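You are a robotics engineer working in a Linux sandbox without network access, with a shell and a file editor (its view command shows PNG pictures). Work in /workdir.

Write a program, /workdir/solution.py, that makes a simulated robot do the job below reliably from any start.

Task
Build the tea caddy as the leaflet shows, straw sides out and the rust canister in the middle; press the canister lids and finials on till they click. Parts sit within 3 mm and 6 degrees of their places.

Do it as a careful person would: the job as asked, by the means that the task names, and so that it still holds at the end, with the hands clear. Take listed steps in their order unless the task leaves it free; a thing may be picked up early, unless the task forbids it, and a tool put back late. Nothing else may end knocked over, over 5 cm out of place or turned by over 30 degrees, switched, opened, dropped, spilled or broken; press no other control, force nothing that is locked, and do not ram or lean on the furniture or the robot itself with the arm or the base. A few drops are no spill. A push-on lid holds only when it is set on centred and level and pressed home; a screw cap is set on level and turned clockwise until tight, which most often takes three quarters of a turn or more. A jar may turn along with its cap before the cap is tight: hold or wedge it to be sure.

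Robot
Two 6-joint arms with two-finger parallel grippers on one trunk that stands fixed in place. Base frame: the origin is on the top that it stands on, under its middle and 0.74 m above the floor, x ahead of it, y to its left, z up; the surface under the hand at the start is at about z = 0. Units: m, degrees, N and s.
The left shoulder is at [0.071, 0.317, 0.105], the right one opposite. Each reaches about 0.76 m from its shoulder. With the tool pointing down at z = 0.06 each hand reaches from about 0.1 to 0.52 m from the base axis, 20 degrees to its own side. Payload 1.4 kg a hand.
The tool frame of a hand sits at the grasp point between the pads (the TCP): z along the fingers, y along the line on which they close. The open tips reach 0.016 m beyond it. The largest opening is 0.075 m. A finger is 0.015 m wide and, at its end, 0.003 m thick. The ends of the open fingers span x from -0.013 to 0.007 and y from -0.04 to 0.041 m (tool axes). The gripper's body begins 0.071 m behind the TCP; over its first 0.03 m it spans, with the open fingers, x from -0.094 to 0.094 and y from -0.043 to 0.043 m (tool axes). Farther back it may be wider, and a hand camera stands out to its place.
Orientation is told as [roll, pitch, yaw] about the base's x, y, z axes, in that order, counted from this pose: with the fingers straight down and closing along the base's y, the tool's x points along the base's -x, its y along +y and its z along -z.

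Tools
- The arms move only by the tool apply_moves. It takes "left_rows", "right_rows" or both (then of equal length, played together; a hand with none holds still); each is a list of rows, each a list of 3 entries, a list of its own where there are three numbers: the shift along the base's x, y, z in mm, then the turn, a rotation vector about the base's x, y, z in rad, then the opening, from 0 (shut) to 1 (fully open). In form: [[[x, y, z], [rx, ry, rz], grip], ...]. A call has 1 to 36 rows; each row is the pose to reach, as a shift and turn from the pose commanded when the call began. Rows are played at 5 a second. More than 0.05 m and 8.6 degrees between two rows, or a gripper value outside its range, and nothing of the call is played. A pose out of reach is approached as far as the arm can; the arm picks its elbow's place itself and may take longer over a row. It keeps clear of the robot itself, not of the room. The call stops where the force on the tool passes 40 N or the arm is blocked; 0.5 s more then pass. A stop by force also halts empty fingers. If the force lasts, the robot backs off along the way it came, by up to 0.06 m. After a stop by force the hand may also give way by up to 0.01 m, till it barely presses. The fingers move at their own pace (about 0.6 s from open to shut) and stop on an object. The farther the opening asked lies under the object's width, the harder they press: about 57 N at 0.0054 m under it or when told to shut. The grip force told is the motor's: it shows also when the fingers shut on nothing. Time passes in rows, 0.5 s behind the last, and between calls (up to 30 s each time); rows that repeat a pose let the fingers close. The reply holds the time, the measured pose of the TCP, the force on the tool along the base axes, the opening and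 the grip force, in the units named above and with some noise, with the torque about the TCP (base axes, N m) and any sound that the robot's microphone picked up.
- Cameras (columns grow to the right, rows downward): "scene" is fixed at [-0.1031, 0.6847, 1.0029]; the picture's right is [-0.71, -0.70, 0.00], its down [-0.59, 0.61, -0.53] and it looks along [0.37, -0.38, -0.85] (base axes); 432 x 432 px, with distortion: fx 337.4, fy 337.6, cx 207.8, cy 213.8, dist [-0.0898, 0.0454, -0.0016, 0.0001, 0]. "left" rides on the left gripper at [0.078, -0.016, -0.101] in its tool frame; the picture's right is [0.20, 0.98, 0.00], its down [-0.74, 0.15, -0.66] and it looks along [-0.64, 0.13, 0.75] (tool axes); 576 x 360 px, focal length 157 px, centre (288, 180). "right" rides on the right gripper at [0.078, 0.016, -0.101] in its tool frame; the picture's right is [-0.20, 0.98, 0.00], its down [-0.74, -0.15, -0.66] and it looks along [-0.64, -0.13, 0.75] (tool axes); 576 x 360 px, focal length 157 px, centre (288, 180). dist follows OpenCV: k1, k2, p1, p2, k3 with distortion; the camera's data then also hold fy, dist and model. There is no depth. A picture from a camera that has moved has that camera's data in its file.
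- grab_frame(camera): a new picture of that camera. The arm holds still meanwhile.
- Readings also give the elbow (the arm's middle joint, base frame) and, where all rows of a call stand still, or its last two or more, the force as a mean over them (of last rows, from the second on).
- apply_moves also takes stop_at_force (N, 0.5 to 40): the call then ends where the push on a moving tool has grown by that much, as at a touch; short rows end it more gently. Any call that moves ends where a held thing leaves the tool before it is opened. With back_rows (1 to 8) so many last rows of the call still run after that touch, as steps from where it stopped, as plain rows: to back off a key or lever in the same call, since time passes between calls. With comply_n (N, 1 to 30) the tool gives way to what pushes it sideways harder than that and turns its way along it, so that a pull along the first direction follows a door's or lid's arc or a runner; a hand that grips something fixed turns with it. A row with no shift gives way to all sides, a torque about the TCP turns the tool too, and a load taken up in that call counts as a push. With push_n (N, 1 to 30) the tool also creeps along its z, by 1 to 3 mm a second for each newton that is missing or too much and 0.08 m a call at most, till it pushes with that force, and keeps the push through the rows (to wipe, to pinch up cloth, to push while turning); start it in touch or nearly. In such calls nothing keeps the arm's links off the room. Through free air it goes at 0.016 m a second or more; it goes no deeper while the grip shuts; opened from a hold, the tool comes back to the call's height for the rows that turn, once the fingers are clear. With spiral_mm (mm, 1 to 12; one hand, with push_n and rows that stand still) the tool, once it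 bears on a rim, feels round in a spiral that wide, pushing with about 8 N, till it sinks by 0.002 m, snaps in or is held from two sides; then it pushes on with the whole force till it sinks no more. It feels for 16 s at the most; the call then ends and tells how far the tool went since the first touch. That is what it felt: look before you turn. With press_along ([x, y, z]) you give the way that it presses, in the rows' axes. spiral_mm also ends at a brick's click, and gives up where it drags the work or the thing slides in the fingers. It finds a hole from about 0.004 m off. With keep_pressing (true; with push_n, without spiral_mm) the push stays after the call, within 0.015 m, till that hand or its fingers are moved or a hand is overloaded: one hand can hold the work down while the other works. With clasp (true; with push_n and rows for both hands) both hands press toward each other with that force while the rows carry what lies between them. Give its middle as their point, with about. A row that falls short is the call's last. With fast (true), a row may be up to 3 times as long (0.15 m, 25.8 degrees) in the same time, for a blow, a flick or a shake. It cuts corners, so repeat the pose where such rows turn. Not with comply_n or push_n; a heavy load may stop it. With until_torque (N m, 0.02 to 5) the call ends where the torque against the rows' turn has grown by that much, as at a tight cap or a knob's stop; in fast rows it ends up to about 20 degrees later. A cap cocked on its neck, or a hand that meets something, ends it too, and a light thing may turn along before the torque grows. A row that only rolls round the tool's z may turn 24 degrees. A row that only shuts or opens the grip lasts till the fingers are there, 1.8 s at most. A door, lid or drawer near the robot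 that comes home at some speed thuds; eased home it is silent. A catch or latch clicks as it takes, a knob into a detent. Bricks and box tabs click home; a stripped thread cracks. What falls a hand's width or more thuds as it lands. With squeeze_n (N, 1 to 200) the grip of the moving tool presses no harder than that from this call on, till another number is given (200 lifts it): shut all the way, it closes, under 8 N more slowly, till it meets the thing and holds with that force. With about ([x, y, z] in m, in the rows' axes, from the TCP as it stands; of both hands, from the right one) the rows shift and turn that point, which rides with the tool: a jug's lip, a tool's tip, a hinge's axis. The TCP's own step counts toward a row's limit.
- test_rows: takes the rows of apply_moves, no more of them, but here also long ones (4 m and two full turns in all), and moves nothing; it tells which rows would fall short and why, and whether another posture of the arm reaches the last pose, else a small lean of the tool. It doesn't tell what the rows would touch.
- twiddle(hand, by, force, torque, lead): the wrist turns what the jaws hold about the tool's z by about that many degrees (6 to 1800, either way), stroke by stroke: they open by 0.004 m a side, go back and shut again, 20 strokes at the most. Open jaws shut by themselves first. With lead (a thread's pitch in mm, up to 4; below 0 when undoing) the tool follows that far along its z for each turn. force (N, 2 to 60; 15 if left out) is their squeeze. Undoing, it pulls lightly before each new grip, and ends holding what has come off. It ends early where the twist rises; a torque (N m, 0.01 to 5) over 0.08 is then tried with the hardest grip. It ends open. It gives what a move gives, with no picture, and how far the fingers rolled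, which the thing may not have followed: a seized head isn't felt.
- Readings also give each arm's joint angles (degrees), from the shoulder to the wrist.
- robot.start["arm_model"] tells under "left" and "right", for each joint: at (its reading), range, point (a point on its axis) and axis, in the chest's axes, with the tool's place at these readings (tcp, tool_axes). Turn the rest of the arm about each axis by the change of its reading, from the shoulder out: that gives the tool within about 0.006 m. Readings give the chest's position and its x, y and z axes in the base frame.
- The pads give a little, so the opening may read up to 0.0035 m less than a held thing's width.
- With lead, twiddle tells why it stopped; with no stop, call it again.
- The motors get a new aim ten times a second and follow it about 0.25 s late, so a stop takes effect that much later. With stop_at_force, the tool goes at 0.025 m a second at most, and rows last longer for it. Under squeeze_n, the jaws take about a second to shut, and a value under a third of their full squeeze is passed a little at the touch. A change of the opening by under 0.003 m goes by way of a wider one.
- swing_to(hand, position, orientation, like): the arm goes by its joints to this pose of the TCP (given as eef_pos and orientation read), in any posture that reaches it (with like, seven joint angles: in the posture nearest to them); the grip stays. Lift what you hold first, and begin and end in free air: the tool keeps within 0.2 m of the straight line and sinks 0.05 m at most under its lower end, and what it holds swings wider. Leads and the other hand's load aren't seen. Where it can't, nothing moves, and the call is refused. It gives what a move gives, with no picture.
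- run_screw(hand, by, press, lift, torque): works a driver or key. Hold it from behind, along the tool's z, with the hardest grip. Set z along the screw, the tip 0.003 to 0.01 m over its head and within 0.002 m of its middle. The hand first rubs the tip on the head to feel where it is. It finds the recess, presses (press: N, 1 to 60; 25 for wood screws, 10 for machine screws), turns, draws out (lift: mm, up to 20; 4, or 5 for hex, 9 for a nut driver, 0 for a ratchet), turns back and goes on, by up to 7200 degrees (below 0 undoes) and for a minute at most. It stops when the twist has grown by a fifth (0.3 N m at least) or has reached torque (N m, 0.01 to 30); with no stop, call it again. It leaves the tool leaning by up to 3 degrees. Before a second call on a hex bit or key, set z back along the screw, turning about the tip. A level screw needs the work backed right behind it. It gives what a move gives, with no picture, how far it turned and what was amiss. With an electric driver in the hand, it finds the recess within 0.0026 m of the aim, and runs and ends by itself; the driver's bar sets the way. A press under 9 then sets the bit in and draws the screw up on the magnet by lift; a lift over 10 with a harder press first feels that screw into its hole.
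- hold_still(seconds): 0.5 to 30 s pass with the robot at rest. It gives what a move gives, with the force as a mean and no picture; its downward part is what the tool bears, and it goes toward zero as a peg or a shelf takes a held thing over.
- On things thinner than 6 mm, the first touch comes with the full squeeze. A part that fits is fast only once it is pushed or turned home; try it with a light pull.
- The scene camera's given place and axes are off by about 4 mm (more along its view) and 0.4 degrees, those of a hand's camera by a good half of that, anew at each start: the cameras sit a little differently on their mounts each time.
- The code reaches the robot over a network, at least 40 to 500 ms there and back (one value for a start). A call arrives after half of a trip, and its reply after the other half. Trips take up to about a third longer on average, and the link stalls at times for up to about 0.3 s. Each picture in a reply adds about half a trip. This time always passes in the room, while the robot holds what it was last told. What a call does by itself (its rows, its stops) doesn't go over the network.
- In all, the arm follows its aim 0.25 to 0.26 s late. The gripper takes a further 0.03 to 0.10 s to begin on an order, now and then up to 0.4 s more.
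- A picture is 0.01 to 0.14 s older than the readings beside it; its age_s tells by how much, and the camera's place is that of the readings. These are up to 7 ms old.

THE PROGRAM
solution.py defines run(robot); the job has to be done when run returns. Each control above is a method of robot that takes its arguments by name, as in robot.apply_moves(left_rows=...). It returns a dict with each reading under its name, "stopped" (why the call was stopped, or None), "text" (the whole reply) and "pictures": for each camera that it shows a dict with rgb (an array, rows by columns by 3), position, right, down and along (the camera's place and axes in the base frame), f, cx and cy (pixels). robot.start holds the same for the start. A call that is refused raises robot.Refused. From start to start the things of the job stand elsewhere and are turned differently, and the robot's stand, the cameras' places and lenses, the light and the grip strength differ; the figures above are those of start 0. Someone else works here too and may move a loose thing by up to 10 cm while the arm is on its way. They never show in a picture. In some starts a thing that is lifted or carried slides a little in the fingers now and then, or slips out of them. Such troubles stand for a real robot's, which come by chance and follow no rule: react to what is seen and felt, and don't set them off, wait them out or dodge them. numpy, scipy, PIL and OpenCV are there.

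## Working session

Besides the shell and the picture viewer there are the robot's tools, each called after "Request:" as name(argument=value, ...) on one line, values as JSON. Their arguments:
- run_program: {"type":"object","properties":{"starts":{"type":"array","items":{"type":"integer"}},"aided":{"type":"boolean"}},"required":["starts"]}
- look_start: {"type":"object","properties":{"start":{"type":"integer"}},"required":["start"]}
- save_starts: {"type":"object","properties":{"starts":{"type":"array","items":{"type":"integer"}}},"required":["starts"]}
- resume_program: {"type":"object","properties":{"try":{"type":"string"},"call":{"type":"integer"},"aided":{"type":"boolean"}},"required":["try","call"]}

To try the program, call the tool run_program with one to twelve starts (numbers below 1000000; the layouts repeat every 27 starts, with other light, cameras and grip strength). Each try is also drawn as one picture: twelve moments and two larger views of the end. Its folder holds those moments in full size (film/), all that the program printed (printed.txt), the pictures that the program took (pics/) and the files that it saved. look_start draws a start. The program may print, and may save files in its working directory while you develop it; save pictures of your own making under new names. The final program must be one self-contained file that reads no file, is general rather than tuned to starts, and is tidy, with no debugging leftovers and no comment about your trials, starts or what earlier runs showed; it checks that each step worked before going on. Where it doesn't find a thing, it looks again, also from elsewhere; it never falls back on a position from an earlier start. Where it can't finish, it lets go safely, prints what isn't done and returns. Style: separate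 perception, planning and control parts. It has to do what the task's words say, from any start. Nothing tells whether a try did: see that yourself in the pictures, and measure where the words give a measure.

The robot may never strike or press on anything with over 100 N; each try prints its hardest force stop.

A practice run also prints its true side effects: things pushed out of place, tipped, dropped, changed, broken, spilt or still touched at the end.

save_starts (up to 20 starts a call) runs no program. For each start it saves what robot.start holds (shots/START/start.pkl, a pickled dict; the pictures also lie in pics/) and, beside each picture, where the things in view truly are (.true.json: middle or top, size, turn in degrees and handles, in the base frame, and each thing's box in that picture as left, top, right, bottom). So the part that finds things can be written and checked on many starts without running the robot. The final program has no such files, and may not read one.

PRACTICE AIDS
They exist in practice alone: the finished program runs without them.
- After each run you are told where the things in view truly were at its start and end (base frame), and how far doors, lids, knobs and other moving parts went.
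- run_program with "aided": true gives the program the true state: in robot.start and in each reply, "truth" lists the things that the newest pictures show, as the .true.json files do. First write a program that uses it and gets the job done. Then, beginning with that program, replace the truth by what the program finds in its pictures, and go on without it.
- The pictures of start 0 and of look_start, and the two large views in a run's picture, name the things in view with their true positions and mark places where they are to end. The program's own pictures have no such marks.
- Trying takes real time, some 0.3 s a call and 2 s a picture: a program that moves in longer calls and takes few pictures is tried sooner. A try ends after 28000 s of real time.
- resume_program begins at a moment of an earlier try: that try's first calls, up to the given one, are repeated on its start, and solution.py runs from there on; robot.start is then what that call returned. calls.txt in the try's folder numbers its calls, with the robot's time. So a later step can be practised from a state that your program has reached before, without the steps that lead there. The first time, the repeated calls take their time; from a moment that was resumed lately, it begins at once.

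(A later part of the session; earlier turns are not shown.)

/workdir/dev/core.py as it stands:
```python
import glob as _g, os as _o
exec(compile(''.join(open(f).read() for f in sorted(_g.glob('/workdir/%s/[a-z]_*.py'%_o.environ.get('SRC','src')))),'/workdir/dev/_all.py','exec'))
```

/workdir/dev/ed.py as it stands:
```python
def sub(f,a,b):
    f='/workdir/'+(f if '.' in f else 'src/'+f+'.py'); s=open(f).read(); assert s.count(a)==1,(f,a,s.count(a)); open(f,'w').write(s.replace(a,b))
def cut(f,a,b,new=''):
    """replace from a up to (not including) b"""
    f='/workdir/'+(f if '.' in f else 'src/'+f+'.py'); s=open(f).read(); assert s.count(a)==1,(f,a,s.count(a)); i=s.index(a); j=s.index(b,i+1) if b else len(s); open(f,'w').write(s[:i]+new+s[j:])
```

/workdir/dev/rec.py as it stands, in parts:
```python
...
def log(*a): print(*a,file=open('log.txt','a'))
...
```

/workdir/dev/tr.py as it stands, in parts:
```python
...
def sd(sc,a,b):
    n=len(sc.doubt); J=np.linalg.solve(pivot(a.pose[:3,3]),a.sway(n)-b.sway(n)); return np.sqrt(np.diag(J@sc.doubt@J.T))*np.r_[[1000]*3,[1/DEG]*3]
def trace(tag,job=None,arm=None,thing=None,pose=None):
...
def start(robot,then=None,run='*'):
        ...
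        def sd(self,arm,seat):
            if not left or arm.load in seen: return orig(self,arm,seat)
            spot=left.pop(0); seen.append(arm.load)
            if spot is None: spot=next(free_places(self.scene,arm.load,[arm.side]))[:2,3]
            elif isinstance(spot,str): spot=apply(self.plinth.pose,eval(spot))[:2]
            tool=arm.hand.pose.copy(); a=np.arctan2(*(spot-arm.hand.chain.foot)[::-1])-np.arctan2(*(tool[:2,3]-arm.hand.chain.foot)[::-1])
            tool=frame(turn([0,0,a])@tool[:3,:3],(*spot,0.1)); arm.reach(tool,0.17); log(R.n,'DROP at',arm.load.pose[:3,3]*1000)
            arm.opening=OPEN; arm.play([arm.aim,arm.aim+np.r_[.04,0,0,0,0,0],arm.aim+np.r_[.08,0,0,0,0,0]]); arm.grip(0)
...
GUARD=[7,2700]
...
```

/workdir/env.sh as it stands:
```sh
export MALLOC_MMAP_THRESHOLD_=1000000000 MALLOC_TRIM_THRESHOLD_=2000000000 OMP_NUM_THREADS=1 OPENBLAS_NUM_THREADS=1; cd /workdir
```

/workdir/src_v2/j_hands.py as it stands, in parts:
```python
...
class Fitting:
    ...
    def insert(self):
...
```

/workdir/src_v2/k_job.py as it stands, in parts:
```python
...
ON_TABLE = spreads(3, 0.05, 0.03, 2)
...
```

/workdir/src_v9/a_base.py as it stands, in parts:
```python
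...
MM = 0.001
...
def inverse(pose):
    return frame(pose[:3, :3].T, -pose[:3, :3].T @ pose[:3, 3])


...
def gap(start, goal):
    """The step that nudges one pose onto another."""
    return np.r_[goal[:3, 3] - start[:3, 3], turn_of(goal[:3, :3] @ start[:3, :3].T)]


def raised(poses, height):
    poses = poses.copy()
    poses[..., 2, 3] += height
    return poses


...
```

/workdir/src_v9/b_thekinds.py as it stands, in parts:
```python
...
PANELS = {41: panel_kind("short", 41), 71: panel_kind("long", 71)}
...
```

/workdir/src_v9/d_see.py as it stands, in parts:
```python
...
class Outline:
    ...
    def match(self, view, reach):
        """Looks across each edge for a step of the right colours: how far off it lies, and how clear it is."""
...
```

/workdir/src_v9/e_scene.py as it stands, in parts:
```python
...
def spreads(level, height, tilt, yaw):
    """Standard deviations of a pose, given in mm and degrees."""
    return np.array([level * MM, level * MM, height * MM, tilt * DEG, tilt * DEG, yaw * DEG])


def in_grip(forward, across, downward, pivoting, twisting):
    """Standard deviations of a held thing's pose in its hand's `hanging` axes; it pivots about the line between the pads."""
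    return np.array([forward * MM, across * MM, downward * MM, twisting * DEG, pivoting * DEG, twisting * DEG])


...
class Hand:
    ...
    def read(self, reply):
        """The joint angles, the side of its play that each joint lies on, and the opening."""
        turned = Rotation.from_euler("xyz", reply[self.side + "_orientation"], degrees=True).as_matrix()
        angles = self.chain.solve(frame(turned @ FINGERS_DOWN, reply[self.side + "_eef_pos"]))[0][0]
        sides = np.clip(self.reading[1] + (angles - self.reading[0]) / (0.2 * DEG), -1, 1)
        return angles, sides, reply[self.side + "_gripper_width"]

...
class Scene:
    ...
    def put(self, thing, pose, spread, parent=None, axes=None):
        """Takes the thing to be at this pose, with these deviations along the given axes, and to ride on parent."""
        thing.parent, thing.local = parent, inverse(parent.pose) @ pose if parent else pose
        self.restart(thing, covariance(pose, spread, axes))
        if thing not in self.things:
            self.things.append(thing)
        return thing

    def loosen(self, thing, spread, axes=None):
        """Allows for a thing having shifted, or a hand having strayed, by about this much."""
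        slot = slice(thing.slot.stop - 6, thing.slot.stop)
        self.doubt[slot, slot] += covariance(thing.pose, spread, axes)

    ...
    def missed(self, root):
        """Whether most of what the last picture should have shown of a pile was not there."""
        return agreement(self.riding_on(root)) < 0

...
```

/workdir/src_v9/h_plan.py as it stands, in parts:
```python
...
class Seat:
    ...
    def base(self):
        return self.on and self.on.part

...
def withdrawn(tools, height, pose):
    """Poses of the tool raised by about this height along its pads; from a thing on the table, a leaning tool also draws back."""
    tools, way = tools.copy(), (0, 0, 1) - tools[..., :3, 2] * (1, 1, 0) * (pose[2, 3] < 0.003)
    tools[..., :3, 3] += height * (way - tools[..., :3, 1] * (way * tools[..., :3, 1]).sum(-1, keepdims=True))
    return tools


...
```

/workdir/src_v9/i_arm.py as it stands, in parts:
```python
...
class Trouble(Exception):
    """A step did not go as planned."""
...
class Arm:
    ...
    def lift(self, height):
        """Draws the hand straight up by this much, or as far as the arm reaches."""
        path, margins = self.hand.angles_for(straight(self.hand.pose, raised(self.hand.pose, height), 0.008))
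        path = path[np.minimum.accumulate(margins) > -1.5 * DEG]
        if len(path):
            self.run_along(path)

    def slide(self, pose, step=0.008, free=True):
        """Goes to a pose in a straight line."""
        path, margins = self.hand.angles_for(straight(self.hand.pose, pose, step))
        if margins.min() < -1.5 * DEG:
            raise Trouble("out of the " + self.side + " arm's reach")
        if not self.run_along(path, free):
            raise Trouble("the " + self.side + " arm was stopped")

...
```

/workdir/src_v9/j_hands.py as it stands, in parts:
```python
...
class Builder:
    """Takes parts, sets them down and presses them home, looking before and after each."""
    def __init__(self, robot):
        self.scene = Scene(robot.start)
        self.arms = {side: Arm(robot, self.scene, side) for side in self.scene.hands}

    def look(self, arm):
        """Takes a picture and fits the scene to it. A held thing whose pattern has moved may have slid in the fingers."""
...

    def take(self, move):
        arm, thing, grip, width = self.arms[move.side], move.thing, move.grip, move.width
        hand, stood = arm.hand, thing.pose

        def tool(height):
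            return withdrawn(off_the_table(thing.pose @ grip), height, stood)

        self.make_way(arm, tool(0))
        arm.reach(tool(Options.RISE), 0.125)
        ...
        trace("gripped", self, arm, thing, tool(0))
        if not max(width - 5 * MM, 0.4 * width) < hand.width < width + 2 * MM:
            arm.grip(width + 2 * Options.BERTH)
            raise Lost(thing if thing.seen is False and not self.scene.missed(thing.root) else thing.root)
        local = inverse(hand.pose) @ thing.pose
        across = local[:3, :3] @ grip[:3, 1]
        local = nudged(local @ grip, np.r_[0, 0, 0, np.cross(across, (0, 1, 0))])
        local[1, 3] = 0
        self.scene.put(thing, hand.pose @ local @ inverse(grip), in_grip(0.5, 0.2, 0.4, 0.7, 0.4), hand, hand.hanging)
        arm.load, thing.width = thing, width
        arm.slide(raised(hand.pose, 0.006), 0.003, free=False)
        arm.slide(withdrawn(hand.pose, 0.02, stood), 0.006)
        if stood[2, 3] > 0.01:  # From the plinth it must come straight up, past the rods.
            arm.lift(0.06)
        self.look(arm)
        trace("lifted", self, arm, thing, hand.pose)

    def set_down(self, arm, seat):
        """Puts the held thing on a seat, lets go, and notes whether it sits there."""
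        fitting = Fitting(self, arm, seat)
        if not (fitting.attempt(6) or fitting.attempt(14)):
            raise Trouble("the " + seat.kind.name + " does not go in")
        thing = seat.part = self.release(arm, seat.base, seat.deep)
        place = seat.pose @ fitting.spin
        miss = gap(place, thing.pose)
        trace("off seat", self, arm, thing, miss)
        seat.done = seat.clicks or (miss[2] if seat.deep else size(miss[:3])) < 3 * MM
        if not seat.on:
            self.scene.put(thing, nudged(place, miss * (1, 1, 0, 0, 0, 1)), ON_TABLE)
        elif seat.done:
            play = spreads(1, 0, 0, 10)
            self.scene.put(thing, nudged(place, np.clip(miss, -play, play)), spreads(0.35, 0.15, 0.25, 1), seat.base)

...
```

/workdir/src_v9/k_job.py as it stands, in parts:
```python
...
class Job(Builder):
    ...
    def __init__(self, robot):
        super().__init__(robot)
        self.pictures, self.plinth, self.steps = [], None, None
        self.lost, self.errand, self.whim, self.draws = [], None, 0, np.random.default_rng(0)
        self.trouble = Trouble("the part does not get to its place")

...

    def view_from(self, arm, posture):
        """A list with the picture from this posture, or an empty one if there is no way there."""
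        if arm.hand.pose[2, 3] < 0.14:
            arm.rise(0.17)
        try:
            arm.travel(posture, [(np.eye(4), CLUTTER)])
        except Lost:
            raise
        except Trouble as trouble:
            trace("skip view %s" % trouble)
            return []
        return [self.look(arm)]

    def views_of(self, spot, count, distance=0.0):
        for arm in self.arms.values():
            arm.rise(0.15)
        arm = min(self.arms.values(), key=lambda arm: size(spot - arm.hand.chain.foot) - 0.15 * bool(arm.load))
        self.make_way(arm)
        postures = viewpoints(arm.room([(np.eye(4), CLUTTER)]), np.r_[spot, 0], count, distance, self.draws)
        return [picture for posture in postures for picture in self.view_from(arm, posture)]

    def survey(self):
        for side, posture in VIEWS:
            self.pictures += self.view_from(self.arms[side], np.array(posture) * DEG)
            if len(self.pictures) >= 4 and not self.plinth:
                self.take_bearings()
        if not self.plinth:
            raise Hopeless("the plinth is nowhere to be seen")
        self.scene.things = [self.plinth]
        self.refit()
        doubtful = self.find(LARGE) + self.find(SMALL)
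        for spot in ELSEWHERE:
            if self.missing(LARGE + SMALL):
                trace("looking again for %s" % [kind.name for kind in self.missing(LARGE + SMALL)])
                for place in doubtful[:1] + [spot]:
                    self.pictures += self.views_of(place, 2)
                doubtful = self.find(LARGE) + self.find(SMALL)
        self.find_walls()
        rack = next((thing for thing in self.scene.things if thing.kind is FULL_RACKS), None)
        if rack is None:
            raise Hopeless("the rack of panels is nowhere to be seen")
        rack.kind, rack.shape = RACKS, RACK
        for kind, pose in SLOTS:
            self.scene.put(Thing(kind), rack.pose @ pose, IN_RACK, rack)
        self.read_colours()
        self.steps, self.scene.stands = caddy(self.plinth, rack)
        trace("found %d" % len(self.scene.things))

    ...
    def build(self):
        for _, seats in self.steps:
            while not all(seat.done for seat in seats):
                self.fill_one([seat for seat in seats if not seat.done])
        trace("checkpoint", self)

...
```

View /workdir/v/a.png

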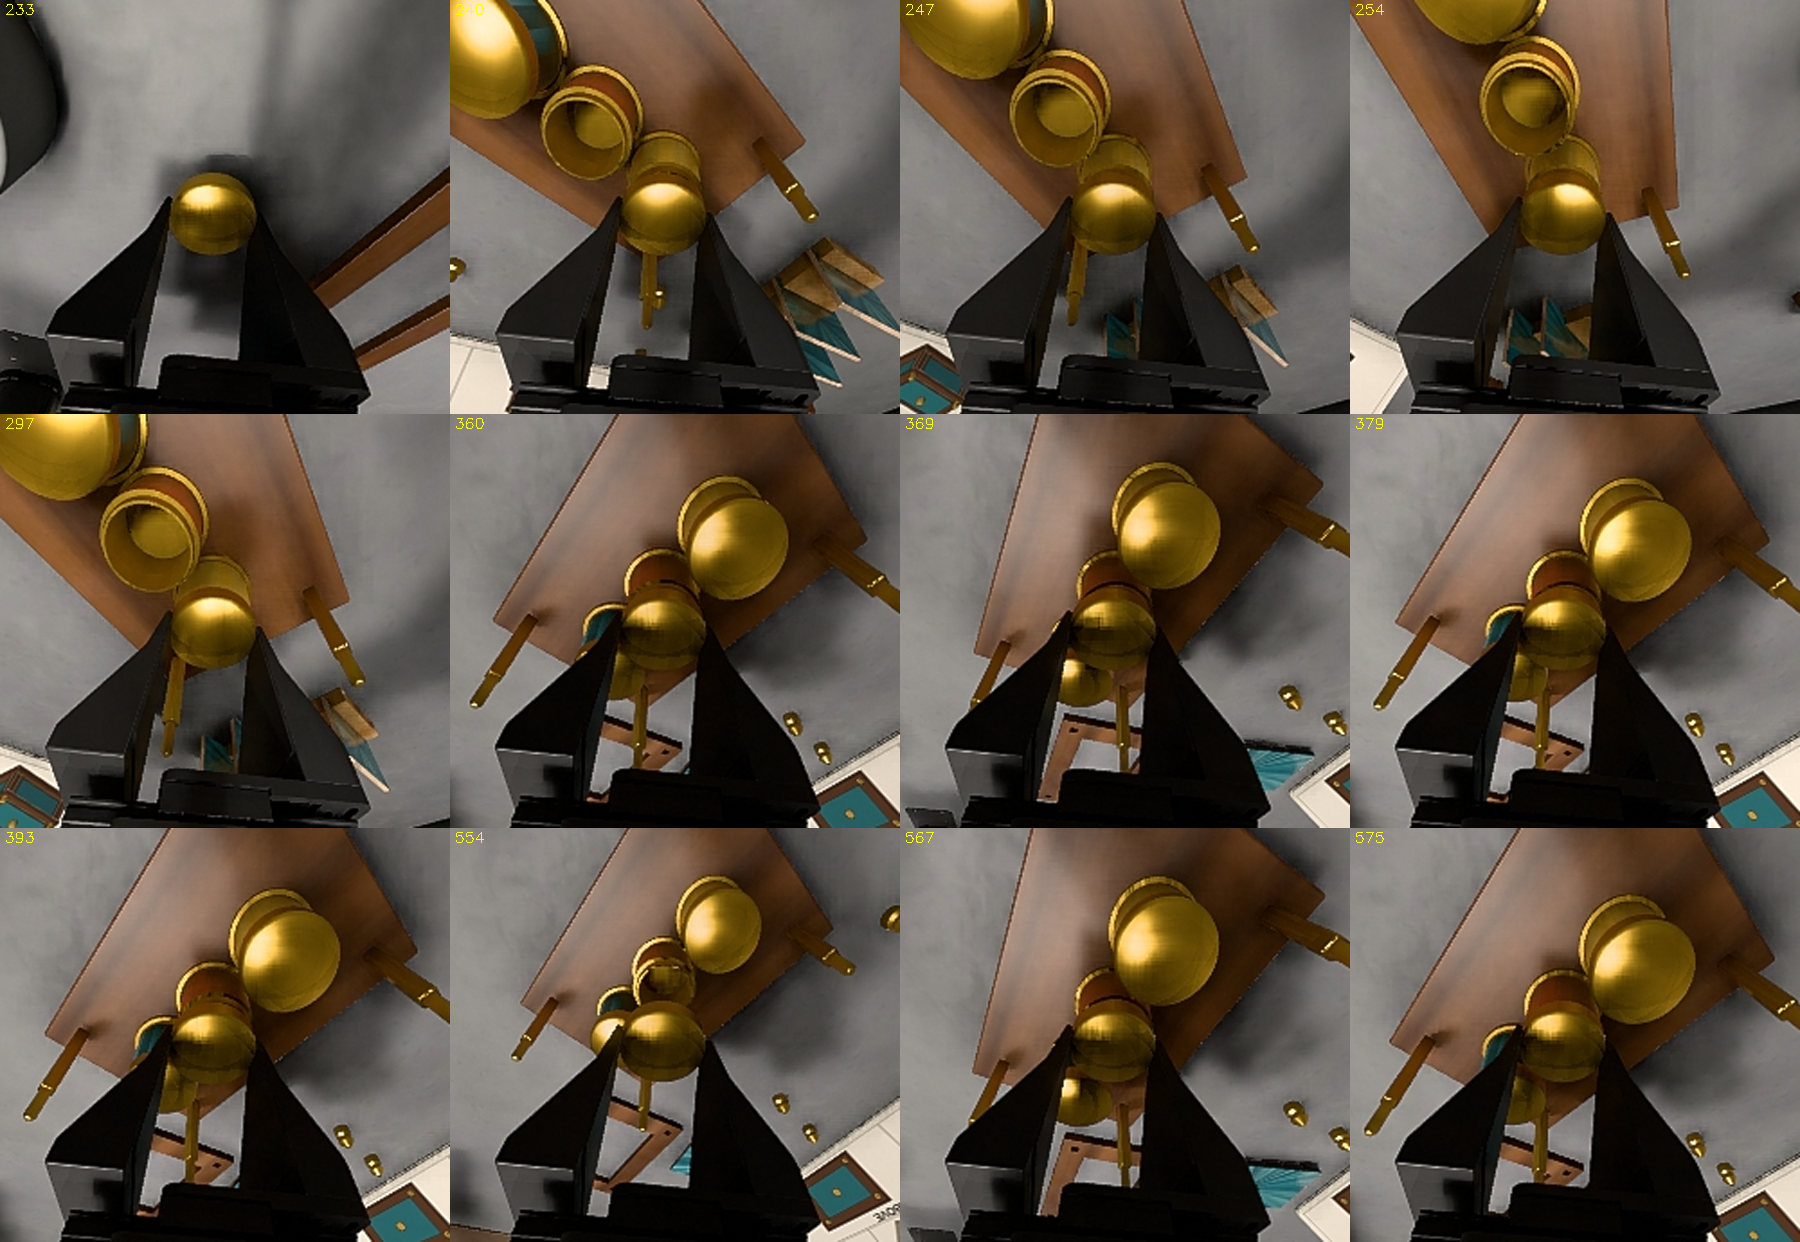

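```bash
. /workdir/env.sh; cd dev; python - <<'EOF'
from ed import *
s=open('/workdir/src/k_job.py').read(); i=s.index('    def view_from('); j=s.index('    def survey('); block=s[i:j]
open('/workdir/src/k_job.py','w').write(s[:i]+s[j:])
sub('j_hands','    def take(self, move):',block+'    def take(self, move):')
sub('k_job','self.lost, self.errand, self.whim, self.draws = [], None, 0, np.random.default_rng(0)','self.lost, self.errand, self.whim = [], None, 0')
sub('j_hands','        self.scene = Scene(robot.start)\n','        self.scene, self.draws = Scene(robot.start), np.random.default_rng(0)\n')
cut('j_hands','''        self.scene.put(thing, hand.pose @ local @ inverse(grip)''','''    def set_down(''','''        base, arm.load, thing.width = thing.parent, thing, width
        self.scene.put(thing, hand.pose @ local @ inverse(grip), in_grip(0.5, 0.2, 0.4, 0.7, 0.4), hand, hand.hanging)
        self.draw_out(arm, stood, base)
        trace("lifted", self, arm, thing, hand.pose)

    def draw_out(self, arm, stood, base):
        """Lifts a gripped thing from where it stood. If what it stood on comes up with it, both are put back."""
        gripped = arm.hand.pose
        arm.slide(raised(gripped, 0.006), 0.003, free=False)
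        arm.slide(withdrawn(arm.hand.pose, 0.02, stood), 0.006)
        self.look(arm)
        if stood[2, 3] > 0.01:  # From the plinth it must come straight up, past the rods.
            if base and self.scene.missed(base.root):
                arm.slide(gripped, 0.003, free=False)
                self.scene.loosen(base.root, ON_TABLE)
                raise Trouble("the " + self.release(arm, base, True).kind.name + " is stuck")
            arm.lift(0.06)
            self.look(arm)

''')
sub('j_hands','''        miss = gap(place, thing.pose)
        trace("off seat"''','''        if seat.deep and gap(place, thing.pose)[2] >= 3 * MM:  # From straight above, its height is hard to tell.
            trace("second look", self, arm, thing, gap(place, thing.pose))
            self.scene.put(thing, place, spreads(0.4, 3, 1, 1), seat.base)
            self.views_of(place[:2, 3], 3)
            place = seat.pose @ fitting.spin
        miss = gap(place, thing.pose)
        trace("off seat"''')
open('tr.py','a').write('''
def alarming(job):
    """false alarms after every deep seat; each short panel is pulled out once"""
    GUARD[:]=20,3000; rel=Builder.release; sd=Builder.set_down; once=[]
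    def release(self,arm,base=None,guided=False):
        t=rel(self,arm,base,guided)
        if guided and cur[0] and t not in once: log('true miss',gap(cur[0].pose,t.pose)[:3]*1000); t.local=raised(t.local,.005)
        return t
    cur=[None]
    def set_down(self,arm,seat):
        cur[0]=seat if any(seat in A for _,A in job.steps) else None
        try: sd(self,arm,seat)
        finally: final,cur[0]=cur[0],None
        if final and seat.kind in PANELS.values() and seat.part not in once: once.append(seat.part); seat.done=False; log('FORCED OUT')
    Builder.release=release; Builder.set_down=set_down; job.build()
''')
EOF
cd ..; sed -n 55,135p src/j_hands.py; python dev/build.py /tmp/b.py; python dev/lint.py /tmp/b.py; cat > solution.py <<'EOF'
import sys; sys.path.insert(0,'/workdir/dev')
import tr
def run(robot): tr.start(robot, tr.alarming)
EOF
python -c "import solution"
```

```text
            raise Lost(root)

    def park(self, arm, extra=()):
        """Draws an arm up and swings it aside, as far as the room allows."""
        for posture in PARKED[np.argsort(-np.minimum(arm.room(extra).clearance(PARKED), 0.028), kind="stable")]:
            with contextlib.suppress(Trouble):
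                return size(arm.hand.angles - posture) < 0.2 or arm.travel(posture)

    def make_way(self, arm, *tools):
        """Parks the other arm clear of where this one is, and of where it will be with its tool at or above these poses."""
        postures = [arm.room().lofted(arm.hand.angles_for(tool)[0][0], tool[2, 3] + more) for tool in tools for more in (0, 0.11)]
        for other in self.arms.values():
            if other is not arm and not other.load:
                self.park(other, [piece for angles in [arm.hand.angles, *postures] for piece in body_of(arm.hand, angles)])

    def view_from(self, arm, posture):
        """A list with the picture from this posture, or an empty one if there is no way there."""
        if arm.hand.pose[2, 3] < 0.14:
            arm.rise(0.17)
        try:
            arm.travel(posture, [(np.eye(4), CLUTTER)])
        except Lost:
            raise
        except Trouble as trouble:
            trace("skip view %s" % trouble)
            return []
        return [self.look(arm)]

    def views_of(self, spot, count, distance=0.0):
        for arm in self.arms.values():
            arm.rise(0.15)
        arm = min(self.arms.values(), key=lambda arm: size(spot - arm.hand.chain.foot) - 0.15 * bool(arm.load))
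        self.make_way(arm)
        postures = viewpoints(arm.room([(np.eye(4), CLUTTER)]), np.r_[spot, 0], count, distance, self.draws)
        return [picture for posture in postures for picture in self.view_from(arm, posture)]

    def take(self, move):
        arm, thing, grip, width = self.arms[move.side], move.thing, move.grip, move.width
        hand, stood = arm.hand, thing.pose

        def tool(height):
            return withdrawn(off_the_table(thing.pose @ grip), height, stood)

        self.make_way(arm, tool(0))
        arm.reach(tool(Options.RISE), 0.125)
        arm.grip(width + 2 * Options.BERTH)
        self.confirm(arm, thing)
        trace("above", self, arm, thing, hand.pose)
        arm.reach(tool(Options.RISE))
        self.confirm(arm, thing)
        trace("take", self, arm, thing, tool(Options.RISE))
        arm.settle(tool(Options.RISE), 2 * MM)
        arm.slide(tool(0.002))
        self.confirm(arm, thing)
        trace("take0", self, arm, thing, tool(0))
        arm.settle(tool(0), 1.1 * MM)
        arm.grip(width + 2 * Options.GAP)
        arm.settle(tool(0), 1.1 * MM, tries=2)
        if size(gap(hand.pose, tool(0))[:3]) > 8 * MM:
            raise Trouble("the " + arm.side + " hand cannot get at the " + thing.kind.name)
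        arm.grip(0)
        trace("gripped", self, arm, thing, tool(0))
        if not max(width - 5 * MM, 0.4 * width) < hand.width < width + 2 * MM:
            arm.grip(width + 2 * Options.BERTH)
            raise Lost(thing if thing.seen is False and not self.scene.missed(thing.root) else thing.root)
        local = inverse(hand.pose) @ thing.pose
        across = local[:3, :3] @ grip[:3, 1]
        local = nudged(local @ grip, np.r_[0, 0, 0, np.cross(across, (0, 1, 0))])
        local[1, 3] = 0
        base, arm.load, thing.width = thing.parent, thing, width
        self.scene.put(thing, hand.pose @ local @ inverse(grip), in_grip(0.5, 0.2, 0.4, 0.7, 0.4), hand, hand.hanging)
        self.draw_out(arm, stood, base)
        trace("lifted", self, arm, thing, hand.pose)

    def draw_out(self, arm, stood, base):
        """Lifts a gripped thing from where it stood. If what it stood on comes up with it, both are put back."""
        gripped = arm.hand.pose
        arm.slide(raised(gripped, 0.006), 0.003, free=False)
        arm.slide(withdrawn(arm.hand.pose, 0.02, stood), 0.006)
        self.look(arm)
        if stood[2, 3] > 0.01:  # From the plinth it must come straight up, past the rods.
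2430 lines; longest 130
unused def run
unused local guesses {'score'}
unused name TABLE 275
```

Request:
run_program(starts=[103,107])

```text
start 103: the program ran to its end; ended at 1327 s after 971 calls; force stops 0; side effects: none; picture: runs/039_start103/film.png
truly, at the start (base frame, m): caddy plinth middle [0.378, 0.233, 0.048], turned 178.0 degrees; teal tea canister middle [0.521, 0.661, 0.021], turned 58.0 degrees; rust tea canister middle [0.148, 0.388, 0.021], turned -122.0 degrees; golden tea canister middle [0.416, 0.694, 0.021], turned -116.0 degrees; grooved post middle [0.261, 0.56, 0.03], turned 156.0 degrees; grooved post middle [0.111, 0.526, 0.03], turned 17.0 degrees; grooved post middle [0.507, 0.469, 0.03], turned -88.0 degrees; grooved post middle [0.491, 0.555, 0.03], turned -150.0 degrees; short straw panel middle [0.294, 0.447, 0.035], turned -102.0 degrees; short straw panel middle [0.333, 0.439, 0.035], turned -102.0 degrees; long straw panel middle [0.373, 0.431, 0.035], turned -102.0 degrees; long straw panel middle [0.412, 0.423, 0.035], turned -102.0 degrees; caddy collar middle [0.32, 0.022, 0.005], turned -80.0 degrees; sunburst lid middle [0.506, -0.063, 0.016], turned -146.0 degrees; canister lid middle [0.437, -0.323, 0.006], turned 151.0 degrees; canister lid middle [0.16, -0.067, 0.006], turned 148.0 degrees
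truly, at the end (base frame, m): caddy plinth middle [0.378, 0.233, 0.048], turned 178.0 degrees; grooved post middle [0.299, 0.286, 0.048], turned 87.0 degrees; grooved post middle [0.296, 0.186, 0.048], turned -91.0 degrees; grooved post middle [0.456, 0.18, 0.048], turned 173.0 degrees; short straw panel middle [0.298, 0.235, 0.048], turned -92.0 degrees; long straw panel middle [0.375, 0.184, 0.048], turned -2.0 degrees; caddy collar middle [0.378, 0.233, 0.083], turned -2.0 degrees; sunburst lid middle [0.378, 0.233, 0.097], turned -2.0 degrees; brass finial middle [0.3, 0.286, 0.1], turned -118.0 degrees; brass finial middle [0.296, 0.186, 0.1], turned 32.0 degrees; brass finial middle [0.456, 0.18, 0.1], turned -133.0 degrees; brass finial middle [0.459, 0.28, 0.1], turned -165.0 degrees
undone []

start 107: the program ran to its end; ended at 1408 s after 1174 calls; force stops 0; side effects: none; picture: runs/039_start107/film.png
truly, at the start (base frame, m): caddy plinth middle [0.257, 0.236, 0.048], turned 75.0 degrees; teal tea canister middle [0.483, 0.448, 0.021], turned -7.0 degrees; rust tea canister middle [0.121, 0.415, 0.021], turned 100.0 degrees; golden tea canister middle [0.37, 0.621, 0.021], turned -9.0 degrees; grooved post middle [0.576, 0.702, 0.03], turned 75.0 degrees; grooved post middle [0.539, 0.512, 0.03], turned 104.0 degrees; grooved post middle [0.134, 0.533, 0.03], turned 41.0 degrees; grooved post middle [0.454, 0.571, 0.03], turned 37.0 degrees; short straw panel middle [0.285, 0.467, 0.035], turned -94.0 degrees; short straw panel middle [0.325, 0.464, 0.035], turned -94.0 degrees; long straw panel middle [0.365, 0.461, 0.035], turned -94.0 degrees; long straw panel middle [0.405, 0.458, 0.035], turned -94.0 degrees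; caddy collar middle [0.297, -0.017, 0.005], turned -95.0 degrees; sunburst lid middle [0.462, 0.036, 0.016], turned 3.0 degrees; canister lid middle [0.116, 0.072, 0.006], turned -7.0 degrees; canister lid middle [0.363, -0.194, 0.006], turned 48.0 degrees
truly, at the end (base frame, m): caddy plinth middle [0.257, 0.236, 0.048], turned 75.0 degrees; grooved post middle [0.23, 0.326, 0.048], turned 76.0 degrees; grooved post middle [0.188, 0.172, 0.048], turned 74.0 degrees; grooved post middle [0.285, 0.146, 0.048], turned -16.0 degrees; short straw panel middle [0.237, 0.158, 0.048], turned -15.0 degrees; long straw panel middle [0.21, 0.249, 0.048], turned -105.0 degrees; caddy collar middle [0.258, 0.235, 0.083], turned -105.0 degrees; sunburst lid middle [0.259, 0.236, 0.097], turned 75.0 degrees; brass finial middle [0.285, 0.146, 0.1], turned -89.0 degrees; brass finial middle [0.23, 0.326, 0.1], turned -16.0 degrees; brass finial middle [0.326, 0.3, 0.1], turned 26.0 degrees; brass finial middle [0.188, 0.172, 0.1], turned 58.0 degrees
undone []
```

```bash
. /workdir/env.sh; cp built_v9.py solution.py; for s in 103 107; do echo == $s; grep -E "^move|true miss|off seat|TROUBLE|FORCED|slid down|skip" runs/039_start$s/log.txt | sed -e 's/array//g' -e "s/[(),']//g" | cut -c1-120 | sed -n '/post/,/finial/p'; done
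```

```text
== 103
move left post [269.0 555.0   0.0] to [305.0 281.0  18.0]  cost 0.1 lean 5
true miss [ 0.2  0.1 -0.3]
334 off seat [-0.1 -0.0  0.4  0.2 -0.0  0.2]
move left post [118.0 523.0   1.0] to [301.0 181.0  18.0]  cost 0.3 lean 5
true miss [-0.2 -0.2 -0.1]
372 off seat [-0.0 -0.1  0.1  0.1 -0.1  0.4]
move left post [514.0 462.0  -0.0] to [465.0 274.0  18.0]  cost 1.3 lean 15
true miss [ 0.0 -0.2 -0.2]
408 off seat [-0.1 -0.0 -0.4  0.1  0.0 -0.0]
move left post [499.0 549.0  -0.0] to [460.0 174.0  18.0]  cost 2.3 lean 20
true miss [-0.2  0.2  0.4]
445 off seat [-0.1  0.1 -0.2 -0.1 -0.2  0.6]
move left short panel [301.0 442.0   5.0] to [303.0 231.0  18.0]  cost 2.9 lean 5
true miss [-0.1  0.0 -0.5]
478 off seat [ 0.3  0.0 -0.4 -0.1 -0.3  0.4]
FORCED OUT
move left short panel [303.0 231.0  18.0] to [303.0 231.0  18.0]  cost 19.9 lean 0
511 off seat [ 0.5 -1.3 -0.2  0.7  0.3  0.6]
move left short panel [340.0 434.0   5.0] to [462.0 224.0  18.0]  cost 12.9 lean 25
537 slid down 3.8
true miss [ 0.6  0.2 -0.7]
548 off seat [ 0.3 -0.1 -0.2  0.1  0.1  0.4]
FORCED OUT
move left short panel [463.0 224.0  18.0] to [301.0 442.0   5.0] relay cost 24.2 lean 5
578 off seat [ 0.1  0.6  1.3  0.5 -0.1  0.5]
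move left short panel [301.0 443.0   5.0] to [462.0 224.0  18.0]  cost 9.8 lean 5
605 slid down 3.1
609 off seat [-0.0  0.3  2.5  0.5  0.1  0.7]
move left long panel [379.0 426.0   5.0] to [385.0 277.0  18.0]  cost 0.5 lean 5
true miss [ 0.5  0.6 -0.1]
646 off seat [ 0.1  0.4 -0.1  0.1 -0.0  0.1]
FORCED OUT
move left long panel [385.0 278.0  18.0] to [385.0 277.0  18.0]  cost 0.5 lean 5
691 off seat [ 1.1 -0.8  0.6  0.2 -0.3  0.0]
move left long panel [418.0 417.0   5.0] to [380.0 177.0  18.0]  cost 5.4 lean 0
true miss [0.1 0.6 0.6]
724 off seat [ 0.1  0.6 -0.1 -0.0 -0.1  0.3]
FORCED OUT
move left long panel [380.0 178.0  18.0] to [380.0 177.0  18.0]  cost 0.6 lean 10
753 off seat [-0.1  1.2  0.6 -0.1  0.2  0.4]
move left collar [323.0  16.0  -0.0] to [383.0 227.0  78.0]  cost 0.2 lean 5
true miss [ 0.4  0.5 -0.6]
789 off seat [ 0.2  0.5 -0.5  0.1  0.0  0.2]
move left finial [473.0 429.0  -0.0] to [305.0 281.0  88.0]  cost 2.1 lean 5
== 107
move left post [132.0 533.0  -0.0] to [327.0 304.0  18.0]  cost 0.2 lean 5
true miss [-0.7  0.0 -0.2]
376 off seat [-0.3  0.2  0.1 -0.1 -0.4  0.1]
move left post [452.0 575.0  -0.0] to [288.0 149.0  18.0]  cost 1.3 lean 15
true miss [-0.1  0.2  0.2]
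432 off seat [ 0.0  0.1 -0.3  0.2  0.4  0.6]
move left post [538.0 518.0   0.0] to [191.0 173.0  18.0]  cost 2.3 lean 20
true miss [-0.8  0.3 -0.1]
473 off seat [-0.1 -0.0 -0.0  0.1 -0.2 -0.3]
move left post [572.0 708.0   0.0] to [200.0   0.0   0.0] relay cost 13.7 lean 50
534 off seat [ 0.5 -0.7  0.1 -0.0 -0.0  0.3]
move left post [200.0  -1.0   0.0] to [230.0 328.0  18.0]  cost 0.4 lean 5
true miss [-0.7  0.3  0.1]
577 off seat [-0.2 -0.0 -0.2 -0.0 -0.1  0.2]
move left short panel [284.0 470.0   5.0] to [279.0 316.0  18.0]  cost 1.6 lean 5
true miss [ 0.7 -0.8 -0.2]
614 off seat [ 0.1 -0.3 -0.0  0.2 -0.1  0.2]
FORCED OUT
move left short panel [279.0 315.0  18.0] to [279.0 316.0  18.0]  cost 15.9 lean 0
664 off seat [-0.1  0.0  0.9  0.0  0.3  0.1]
move left short panel [324.0 467.0   5.0] to [239.0 161.0  18.0]  cost 5.4 lean 5
true miss [ 0.4 -0.2 -0.9]
702 off seat [ 0.2 -0.1 -0.6  0.1  0.2  0.1]
FORCED OUT
move left short panel [240.0 161.0  18.0] to [239.0 161.0  18.0]  cost 16.0 lean 5
740 off seat [ 0.4 -0.7 -0.0 -0.1  0.1  0.1]
move left long panel [364.0 465.0   5.0] to [308.0 226.0  18.0]  cost 0.6 lean 0
true miss [-1.0 -0.5 -0.5]
783 off seat [-0.4  0.1 -0.9 -0.2 -0.2 -0.3]
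FORCED OUT
move left long panel [308.0 226.0  18.0] to [308.0 226.0  18.0]  cost 0.6 lean 0
814 off seat [-0.0  1.0  0.1  0.5 -0.3  0.3]
move left long panel [404.0 462.0   5.0] to [211.0 251.0  18.0]  cost 1.9 lean 0
true miss [ 0.1 -0.2 -0.6]
852 off seat [-0.0  0.1 -0.4 -0.1 -0.1 -0.1]
FORCED OUT
move left long panel [211.0 251.0  18.0] to [211.0 251.0  18.0]  cost 1.8 lean 0
885 off seat [ 0.5  0.3  0.4 -0.2 -0.0 -0.0]
move left collar [302.0 -14.0  -0.0] to [259.0 238.0  78.0]  cost 0.3 lean 0
true miss [ 0.4 -0.2 -0.1]
919 off seat [ 0.5 -0.3 -0.4  0.1  0.1 -0.0]
move left finial [392.0 344.0   0.0] to [328.0 304.0  88.0]  cost 2.1 lean 5
```

```bash
. /workdir/env.sh; sed -n '/canister lid/,/post/p' runs/039_start107/log.txt | awk '$1+0>175 && $1+0<420 || /^move/' | sed -e "s/| left joints allow.*\]//" -e "s/| right joints allow.*\]//" | grep -vE "probe|bare" | cut -c1-175 | head -110
```

```text
move ('left', 'canister lid', array([120.0,  72.0,  -1.0]), 'to', array([246.0, 193.0,  55.0]), '', 'cost 0.0 lean 0')
move ('right', 'canister lid', array([ 370.0, -190.0,   -0.0]), 'to', array([140.0,   0.0,   0.0]), 'relay', 'cost 3.0 lean 0')
176 gripped   err [ 0.4  0.4 -1.5  0.0  0.2  0.0] F [-1  0  0] w 41.5 
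179 lifted    err [0.0 0.0 0.0 0.0 0.0 0.0] F [ 0  0 -1] w 41.5 seen True 0.95/0.88/1/n57 Sin [ 0.4  0.1 15.9] sd [0.6 0.3 0.7] pl None
182 above     err [0.0 0.0 0.0 0.0 0.0 0.0] F [ 0  0 -2] w 41.5 seen True 0.97/0.59/0/n59 Sin [ 0.3  0.1 15.8] sd [0.4 0.6 0.7] pl True
186 press 0   err [-0.4 -1.8 -0.9 -0.2  0.2 -0.1] F [-1 -1 -1] w 41.5 
187 seated    err [-0.7 -1.9 -1.0 -0.1  0.1 -0.0] F [-1 -1 -1] w 41.5 seen True 0.98/0.60/0/n59 in [ 0.3  0.2 15.8] sd [0.5 0.5 0.7] pl None
188 opened    err [0.0 0.0 0.0 0.0 0.0 0.0] F [-1 -1  0] w 49.6 
190 left      err [0.0 0.0 0.0 0.0 0.0 0.0] F [ 0  4 -2] w 49.6 seen True 1.00/0.94/0/n56
190 off seat [-0.8 -2.1 -0.7  0.1  0.1 -0.0]
move ('left', 'canister lid', array([139.0,  -2.0,   0.0]), 'to', array([271.0, 284.0,  55.0]), '', 'cost 0.0 lean 0')
199 above     err [0.0 0.0 0.0 0.0 0.0 0.0] F [0 1 0] w 56.5 seen True 1.00/1.00/0/n36
201 take      err [-0.0  0.9  1.0 -0.2  0.6  0.3] F [ 1 -2  1] w 56.5 seen True 0.98/0.97/0/n52
203 take0     err [ 0.7  0.8  0.9 -0.2  0.5  0.2] F [0 0 1] w 56.5 seen True 0.94/0.81/0/n66
207 gripped   err [ 0.5  0.3  0.4  0.1  0.1 -0.0] F [ 1 -2 -1] w 41.2 
210 lifted    err [0.0 0.0 0.0 0.0 0.0 0.0] F [ 1 -3  0] w 41.2 seen True 1.00/0.70/1/n55 in [-0.3 -0.2 17.7] sd [0.5 0.4 0.6] pl None
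213 above     err [0.0 0.0 0.0 0.0 0.0 0.0] F [2 1 0] w 41.2 seen True 0.98/0.83/0/n41 Sin [-0.4 -0.3 17.7] sd [0.3 0.3 0.6] pl True miss teal canister
216 entry     err [ 1.0  0.3 -0.2 -0.2  0.3 -0.2] F [ 0 -1  0] w 41.2 seen True 1.00/0.70/0/n35 in [-0.4 -0.3 17.6] sd [0.3 0.2 0.5] pl True miss teal canister
218 entry2    err [ 0.3  0.5 -0.0  0.0  0.1 -0.1] F [ 2  0 -1] w 41.2 
219 down 5.2  err [ 1.3 -0.1 -0.4 -0.1 -0.6 -0.1] F [2 2 6] w 41.2 
220 press 3   err [ 1.6  0.6  5.0 -0.0 -0.7 -0.2] F [1 0 3] w 41.2 
221 stuck     err [ 1.2  0.5  0.0 -0.1 -0.5 -0.2] F [1 0 3] w 41.2 seen True 1.00/0.69/0/n34 in [-0.5 -0.3 17.6] sd [0.3 0.2 0.5] pl True miss golden canister,teal canister
224 entry     err [ 0.5  1.8  0.6  0.1  0.0 -0.2] F [ 1 -2  2] w 41.2 seen True 0.95/0.74/0/n38 Sin [-0.5 -0.3 17.7] sd [0.2 0.3 0.6] pl True miss teal canister
226 entry2    err [ 0.0  0.7 -0.2 -0.0  0.3 -0.0] F [-5  2 -3] w 41.2 
227 down 5.2  err [ 0.8  0.3 -0.3 -0.0 -0.2  0.0] F [1 1 5] w 41.2 
228 press 3   err [ 0.8  0.4  5.0  0.0 -0.1  0.0] F [-1  1  3] w 41.2 
229 stuck     err [ 1.1  0.5 -0.3  0.0 -0.2  0.0] F [-1  1  3] w 41.2 seen True 0.95/0.70/0/n38 in [-0.5 -0.4 17.8] sd [0.2 0.3 0.6] pl True miss golden canister,teal canister
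232 entry     err [ 0.0  1.0  0.0 -0.3  0.2  0.2] F [-2  0  0] w 41.2 seen True 0.94/0.69/0/n36 Sin [-0.5 -0.4 17.7] sd [0.3 0.3 0.7] pl True miss teal canister
234 entry2    err [-0.5 -0.0 -0.1  0.2 -0.0  0.0] F [-4  1 -3] w 41.2 
235 down 5.2  err [-0.2 -0.1 -4.7  0.1  0.3 -0.0] F [1 0 1] w 41.2 
236 press 4   err [ 0.1 -0.1 -0.2  0.1  0.6 -0.1] F [-1  0  2] w 41.2  / heard: snap
237 press 0   err [-0.2 -0.4  0.1  0.1  0.7 -0.1] F [-2  0  1] w 41.2 
238 seated    err [-0.3 -0.5 -0.0 -0.0  0.8 -0.1] F [-2  0  1] w 41.2 seen True 0.97/0.65/0/n38 in [-0.6 -0.4 17.7] sd [0.3 0.3 0.6] pl True miss golden canister,teal canister
239 opened    err [0.0 0.0 0.0 0.0 0.0 0.0] F [-1  0  0] w 49.3 
241 left      err [0.0 0.0 0.0 0.0 0.0 0.0] F [-3  2 -4] w 49.3 seen True 0.84/0.75/1/n38 miss golden canister,teal canister
241 off seat [-0.6 -0.2  0.1 -0.2  1.0 -0.1]
move ('right', 'canister lid', array([561.0, -72.0,  -0.0]), 'to', array([140.0,   0.0,   0.0]), 'relay', 'cost 4.7 lean 25')
249 above     err [0.0 0.0 0.0 0.0 0.0 0.0] F [-1  0  0] w 56.3 seen True 1.00/1.00/11/n39
251 take      err [-1.3 -0.2 -2.6  0.2  0.3  0.3] F [-11  -5  -2] w 56.3 seen True 1.00/0.98/2/n49
253 take0     err [ 1.0 -2.2  6.2  0.2  0.2  0.1] F [-5 -2 -1] w 56.3 seen True 1.00/0.89/5/n58
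257 gripped   err [ 0.1  0.2  0.2  0.3 -0.0 -0.0] F [1 0 0] w 41.4 
260 lifted    err [0.0 0.0 0.0 0.0 0.0 0.0] F [3 1 0] w 41.4 seen True 1.00/0.79/3/n52 Sin [ 2.4  0.1 17.8] sd [0.6 0.6 0.5] pl None
263 above     err [0.0 0.0 0.0 0.0 0.0 0.0] F [1 1 0] w 41.4 seen True 1.00/0.74/0/n55 Sin [ 2.3  0.1 17.8] sd [0.4 0.6 0.5] pl True
267 press 0   err [-0.2  0.7 -0.5  0.1  0.1 -0.0] F [0 0 0] w 41.4 
268 seated    err [ 0.0  0.6 -0.9 -0.0 -0.0 -0.1] F [0 0 0] w 41.4 seen True 1.00/0.86/0/n55 in [ 2.3  0.1 17.9] sd [0.4 0.6 0.4] pl True
269 opened    err [0.0 0.0 0.0 0.0 0.0 0.0] F [ 0 -1 -1] w 48.8 
271 left      err [0.0 0.0 0.0 0.0 0.0 0.0] F [ 1  0 -2] w 48.8 seen True 1.00/0.87/0/n53
271 off seat [-0.2  0.2 -0.6 -0.1 -0.1 -0.1]
move ('left', 'canister lid', array([140.0,   0.0,   0.0]), 'to', array([258.0, 238.0,  55.0]), '', 'cost 0.1 lean 0')
277 above     err [0.0 0.0 0.0 0.0 0.0 0.0] F [-1  0  0] w 56.0 seen True 1.00/1.00/0/n38
279 take      err [-1.1 -2.8 -1.0  0.2  0.2 -0.0] F [0 1 1] w 56.0 seen True 1.00/0.96/0/n50
282 take0     err [-1.5  2.8  2.6  0.0 -0.1  0.1] F [0 0 1] w 56.0 seen True 0.97/0.82/1/n62
287 gripped   err [-0.5 -0.1  0.5  0.0  0.1 -0.0] F [0 1 0] w 41.3 
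290 lifted    err [0.0 0.0 0.0 0.0 0.0 0.0] F [-1  0 -1] w 41.3 seen True 0.96/0.66/1/n56 Sin [-0.2 -0.2 17.9] sd [0.5 0.5 0.7] pl None
293 above     err [0.0 0.0 0.0 0.0 0.0 0.0] F [2 0 0] w 41.3 seen True 0.84/0.59/0/n38 Sin [-0.3 -0.2 18.0] sd [0.3 0.4 0.7] pl True miss golden canister,rust canister
296 entry     err [-0.5 -0.6 -0.0  0.1  0.3 -0.2] F [0 0 0] w 41.3 seen True 1.00/0.42/0/n29 in [-0.3 -0.2 18.0] sd [0.2 0.4 0.7] pl True miss golden canister
297 entry2    err [-0.1 -0.3  0.6  0.1  0.0  0.2] F [1 0 1] w 41.3 
298 down 5.2  err [ 3.2  1.0 -1.4  0.5 -1.0  0.1] F [ 2 -2  6] w 41.3 
299 press 3   err [ 3.3  0.8  3.9  0.4 -1.0  0.1] F [ 1 -1  1] w 41.3 
300 stuck     err [ 3.3  1.6 -1.2  0.4 -1.1  0.2] F [ 1 -1  1] w 41.3 seen True 0.80/0.36/0/n41 in [-0.3 -0.2 18.0] sd [0.2 0.4 0.7] pl True miss golden canister
303 entry     err [ 0.3  0.6  0.4 -0.2 -0.0  0.3] F [2 0 0] w 41.3 seen True 0.90/0.46/0/n31 in [-0.3 -0.2 18.0] sd [0.2 0.4 0.6] pl True miss golden canister
304 entry2    err [-0.1 -0.4 -0.5 -0.0  0.2 -0.1] F [-2  1  0] w 41.3 
305 down 5.2  err [ 0.8 -0.5 -1.3 -0.0 -0.4  0.0] F [-2  1  3] w 41.3 
306 press 3   err [ 0.4 -1.2  4.0 -0.1 -0.3 -0.0] F [1 0 3] w 41.3 
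307 stuck     err [ 0.4 -0.8 -0.9 -0.0 -0.3 -0.1] F [1 0 3] w 41.3 seen True 0.79/0.36/0/n33 in [-0.3 -0.2 18.0] sd [0.2 0.4 0.6] pl True miss golden canister
310 entry     err [-0.4 -0.6 -0.5  0.1 -0.0 -0.6] F [-2  0 -1] w 41.3 seen True 0.86/0.41/0/n29 in [-0.3 -0.2 18.0] sd [0.2 0.3 0.6] pl True miss golden canister
310 entry2    err [-0.4 -0.6  0.5  0.1 -0.0 -0.6] F [-2  0 -1] w 41.3 seen True 0.86/0.41/0/n29 in [-0.3 -0.2 18.0] sd [0.2 0.3 0.6] pl True miss golden canister
311 down 5.2  err [ 0.7 -0.8 -1.2 -0.0 -0.3 -0.1] F [-1 -1  7] w 41.3 
312 press 3   err [ 0.5 -1.0  4.2 -0.1 -0.4 -0.2] F [0 0 4] w 41.3 
313 stuck     err [ 0.3 -0.4 -0.8 -0.1 -0.4 -0.1] F [0 0 4] w 41.3 seen True 0.78/0.25/0/n36 in [-0.3 -0.2 18.0] sd [0.2 0.3 0.6] pl True miss golden canister
316 entry     err [-0.9 -0.1 -0.6 -0.3 -0.0  0.3] F [ 0  0 -1] w 41.3 seen True 0.90/0.42/0/n31 in [-0.3 -0.2 18.0] sd [0.1 0.4 0.6] pl True miss golden canister
317 entry2    err [ 0.4 -0.5 -0.7 -0.0 -0.0 -0.2] F [-2  3 -2] w 41.3 
318 down 5.2  err [ 1.9  0.8 -1.3  0.2 -0.6  0.0] F [ 1 -1  5] w 41.3 
319 press 3   err [ 1.7  0.6  4.0  0.1 -0.5 -0.0] F [ 1 -1  3] w 41.3 
320 stuck     err [ 1.8  0.9 -1.0  0.2 -0.6 -0.2] F [ 1 -1  3] w 41.3 seen True 0.84/0.43/0/n37 in [-0.3 -0.2 18.0] sd [0.1 0.4 0.6] pl True miss golden canister
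323 entry     err [-1.0 -0.4 -1.5  0.0  0.3 -0.0] F [ 0 -1  0] w 41.3 seen True 0.88/0.37/0/n33 in [-0.3 -0.2 18.0] sd [0.2 0.3 0.6] pl True miss golden canister
325 entry2    err [ 0.2  0.3  0.4 -0.1 -0.1  0.1] F [-3  2 -1] w 41.3 
326 down 5.2  err [ 1.2  0.3 -5.5 -0.1 -0.2  0.1] F [1 0 1] w 41.3  / heard: snap
327 press 0   err [ 1.0  0.1 -0.7 -0.1  0.0  0.1] F [-1  2  1] w 41.3 
328 seated    err [ 1.0  0.2 -0.5 -0.1  0.0  0.1] F [-1  2  1] w 41.3 seen True 0.82/0.38/0/n51 in [-0.3 -0.2 18.0] sd [0.2 0.3 0.6] pl True miss golden canister
329 opened    err [0.0 0.0 0.0 0.0 0.0 0.0] F [-1  0 -1] w 49.1 
331 left      err [0.0 0.0 0.0 0.0 0.0 0.0] F [ 0  0 -1] w 49.1 seen True 0.74/0.36/0/n50 miss golden canister
331 off seat [ 1.2  0.4 -0.6 -0.2  0.4  0.1]
move ('left', 'post', array([132.0, 533.0,  -0.0]), 'to', array([327.0, 304.0,  18.0]), '', 'cost 0.2 lean 5')
move ('left', 'post', array([572.0, 708.0,   0.0]), 'to', array([200.0,   0.0,   0.0]), 'relay', 'cost 13.7 lean 50')
move ('left', 'finial', array([392.0, 344.0,   0.0]), 'to', array([328.0, 304.0,  88.0]), '', 'cost 2.1 lean 5')
move ('left', 'finial', array([447.0, 166.0,   0.0]), 'to', array([231.0, 328.0,  88.0]), '', 'cost 1.6 lean 5')
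move ('left', 'finial', array([506.0, 379.0,   0.0]), 'to', array([289.0, 148.0,  88.0]), '', 'cost 1.7 lean 5')
move ('left', 'finial', array([516.0, 143.0,   0.0]), 'to', array([192.0, 173.0,  88.0]), '', 'cost 2.1 lean 10')
move ('left', 'sunburst lid', array([467.0,  45.0,  -1.0]), 'to', array([261.0, 238.0,  81.0]), '', 'cost 0.6 lean 10')
```

```bash
. /workdir/env.sh; cd dev; cat > t61.py <<'EOF'
from dv import *
import glob,collections
R=collections.defaultdict(list); SEQ=[]
vec=lambda l:np.array(l.split('[')[1].split(']')[0].split(),float)
for f in sorted(glob.glob('/workdir/runs/0[23]*/log.txt')):
    if int(f.split('/')[3][:3])<27: continue
    cur=None
    for l in open(f):
        m=re.match(r"move \('\w+', '([\w ]+)'",l)
        if m: cur=dict(kind=m[1].split()[-1] if 'lid' not in m[1] else m[1],run=f.split('/')[3],T=[]); SEQ.append(cur)
        if not cur: continue
        if ' entry2 ' in l: cur['T'].append(dict(e=vec(l),ok=True))
        if re.search(r' down \d+\.\d',l) and cur['T']: cur['T'][-1]['d']=vec(l)
        if ' stuck ' in l and 'err' in l: cur['T'][-1].update(ok=False,s=vec(l))
for s in SEQ:
    if s['T']: R[s['kind']].append(sum(not t['ok'] for t in s['T']))
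for k,v in R.items(): print(k,len(v),np.bincount(v))
for kind in R:
    F=[s['T'][0] for s in SEQ if s['kind']==kind and s['T'] and 'd' in s['T'][0]]
    for ok in (True,False):
        D=np.array([np.r_[t['e'][:2],t['d'][:2]-t['e'][:2]] for t in F if t['ok']==ok])
        if len(D): print(kind,ok,len(D),D.mean(0),D.std(0))
for s in SEQ:
    if sum(not t['ok'] for t in s['T'])>=4: print(s['run'],s['kind'],' '.join('%s(%.1f,%.1f)'%('OK'*t['ok'],*t.get('s',t.get('d',[9,9]))[:2]) for t in s['T']))
EOF
python t61.py
```

```text
Traceback (most recent call last):
  File "/workdir/dev/t61.py", line 13, in <module>
    if re.search(r' down \d+\.\d',l) and cur['T']: cur['T'][-1]['d']=vec(l)
                                                                     ~~~^^^
  File "/workdir/dev/t61.py", line 4, in <lambda>
    vec=lambda l:np.array(l.split('[')[1].split(']')[0].split(),float)
                          ~~~~~~~~~~~~^^^
IndexError: list index out of range
```

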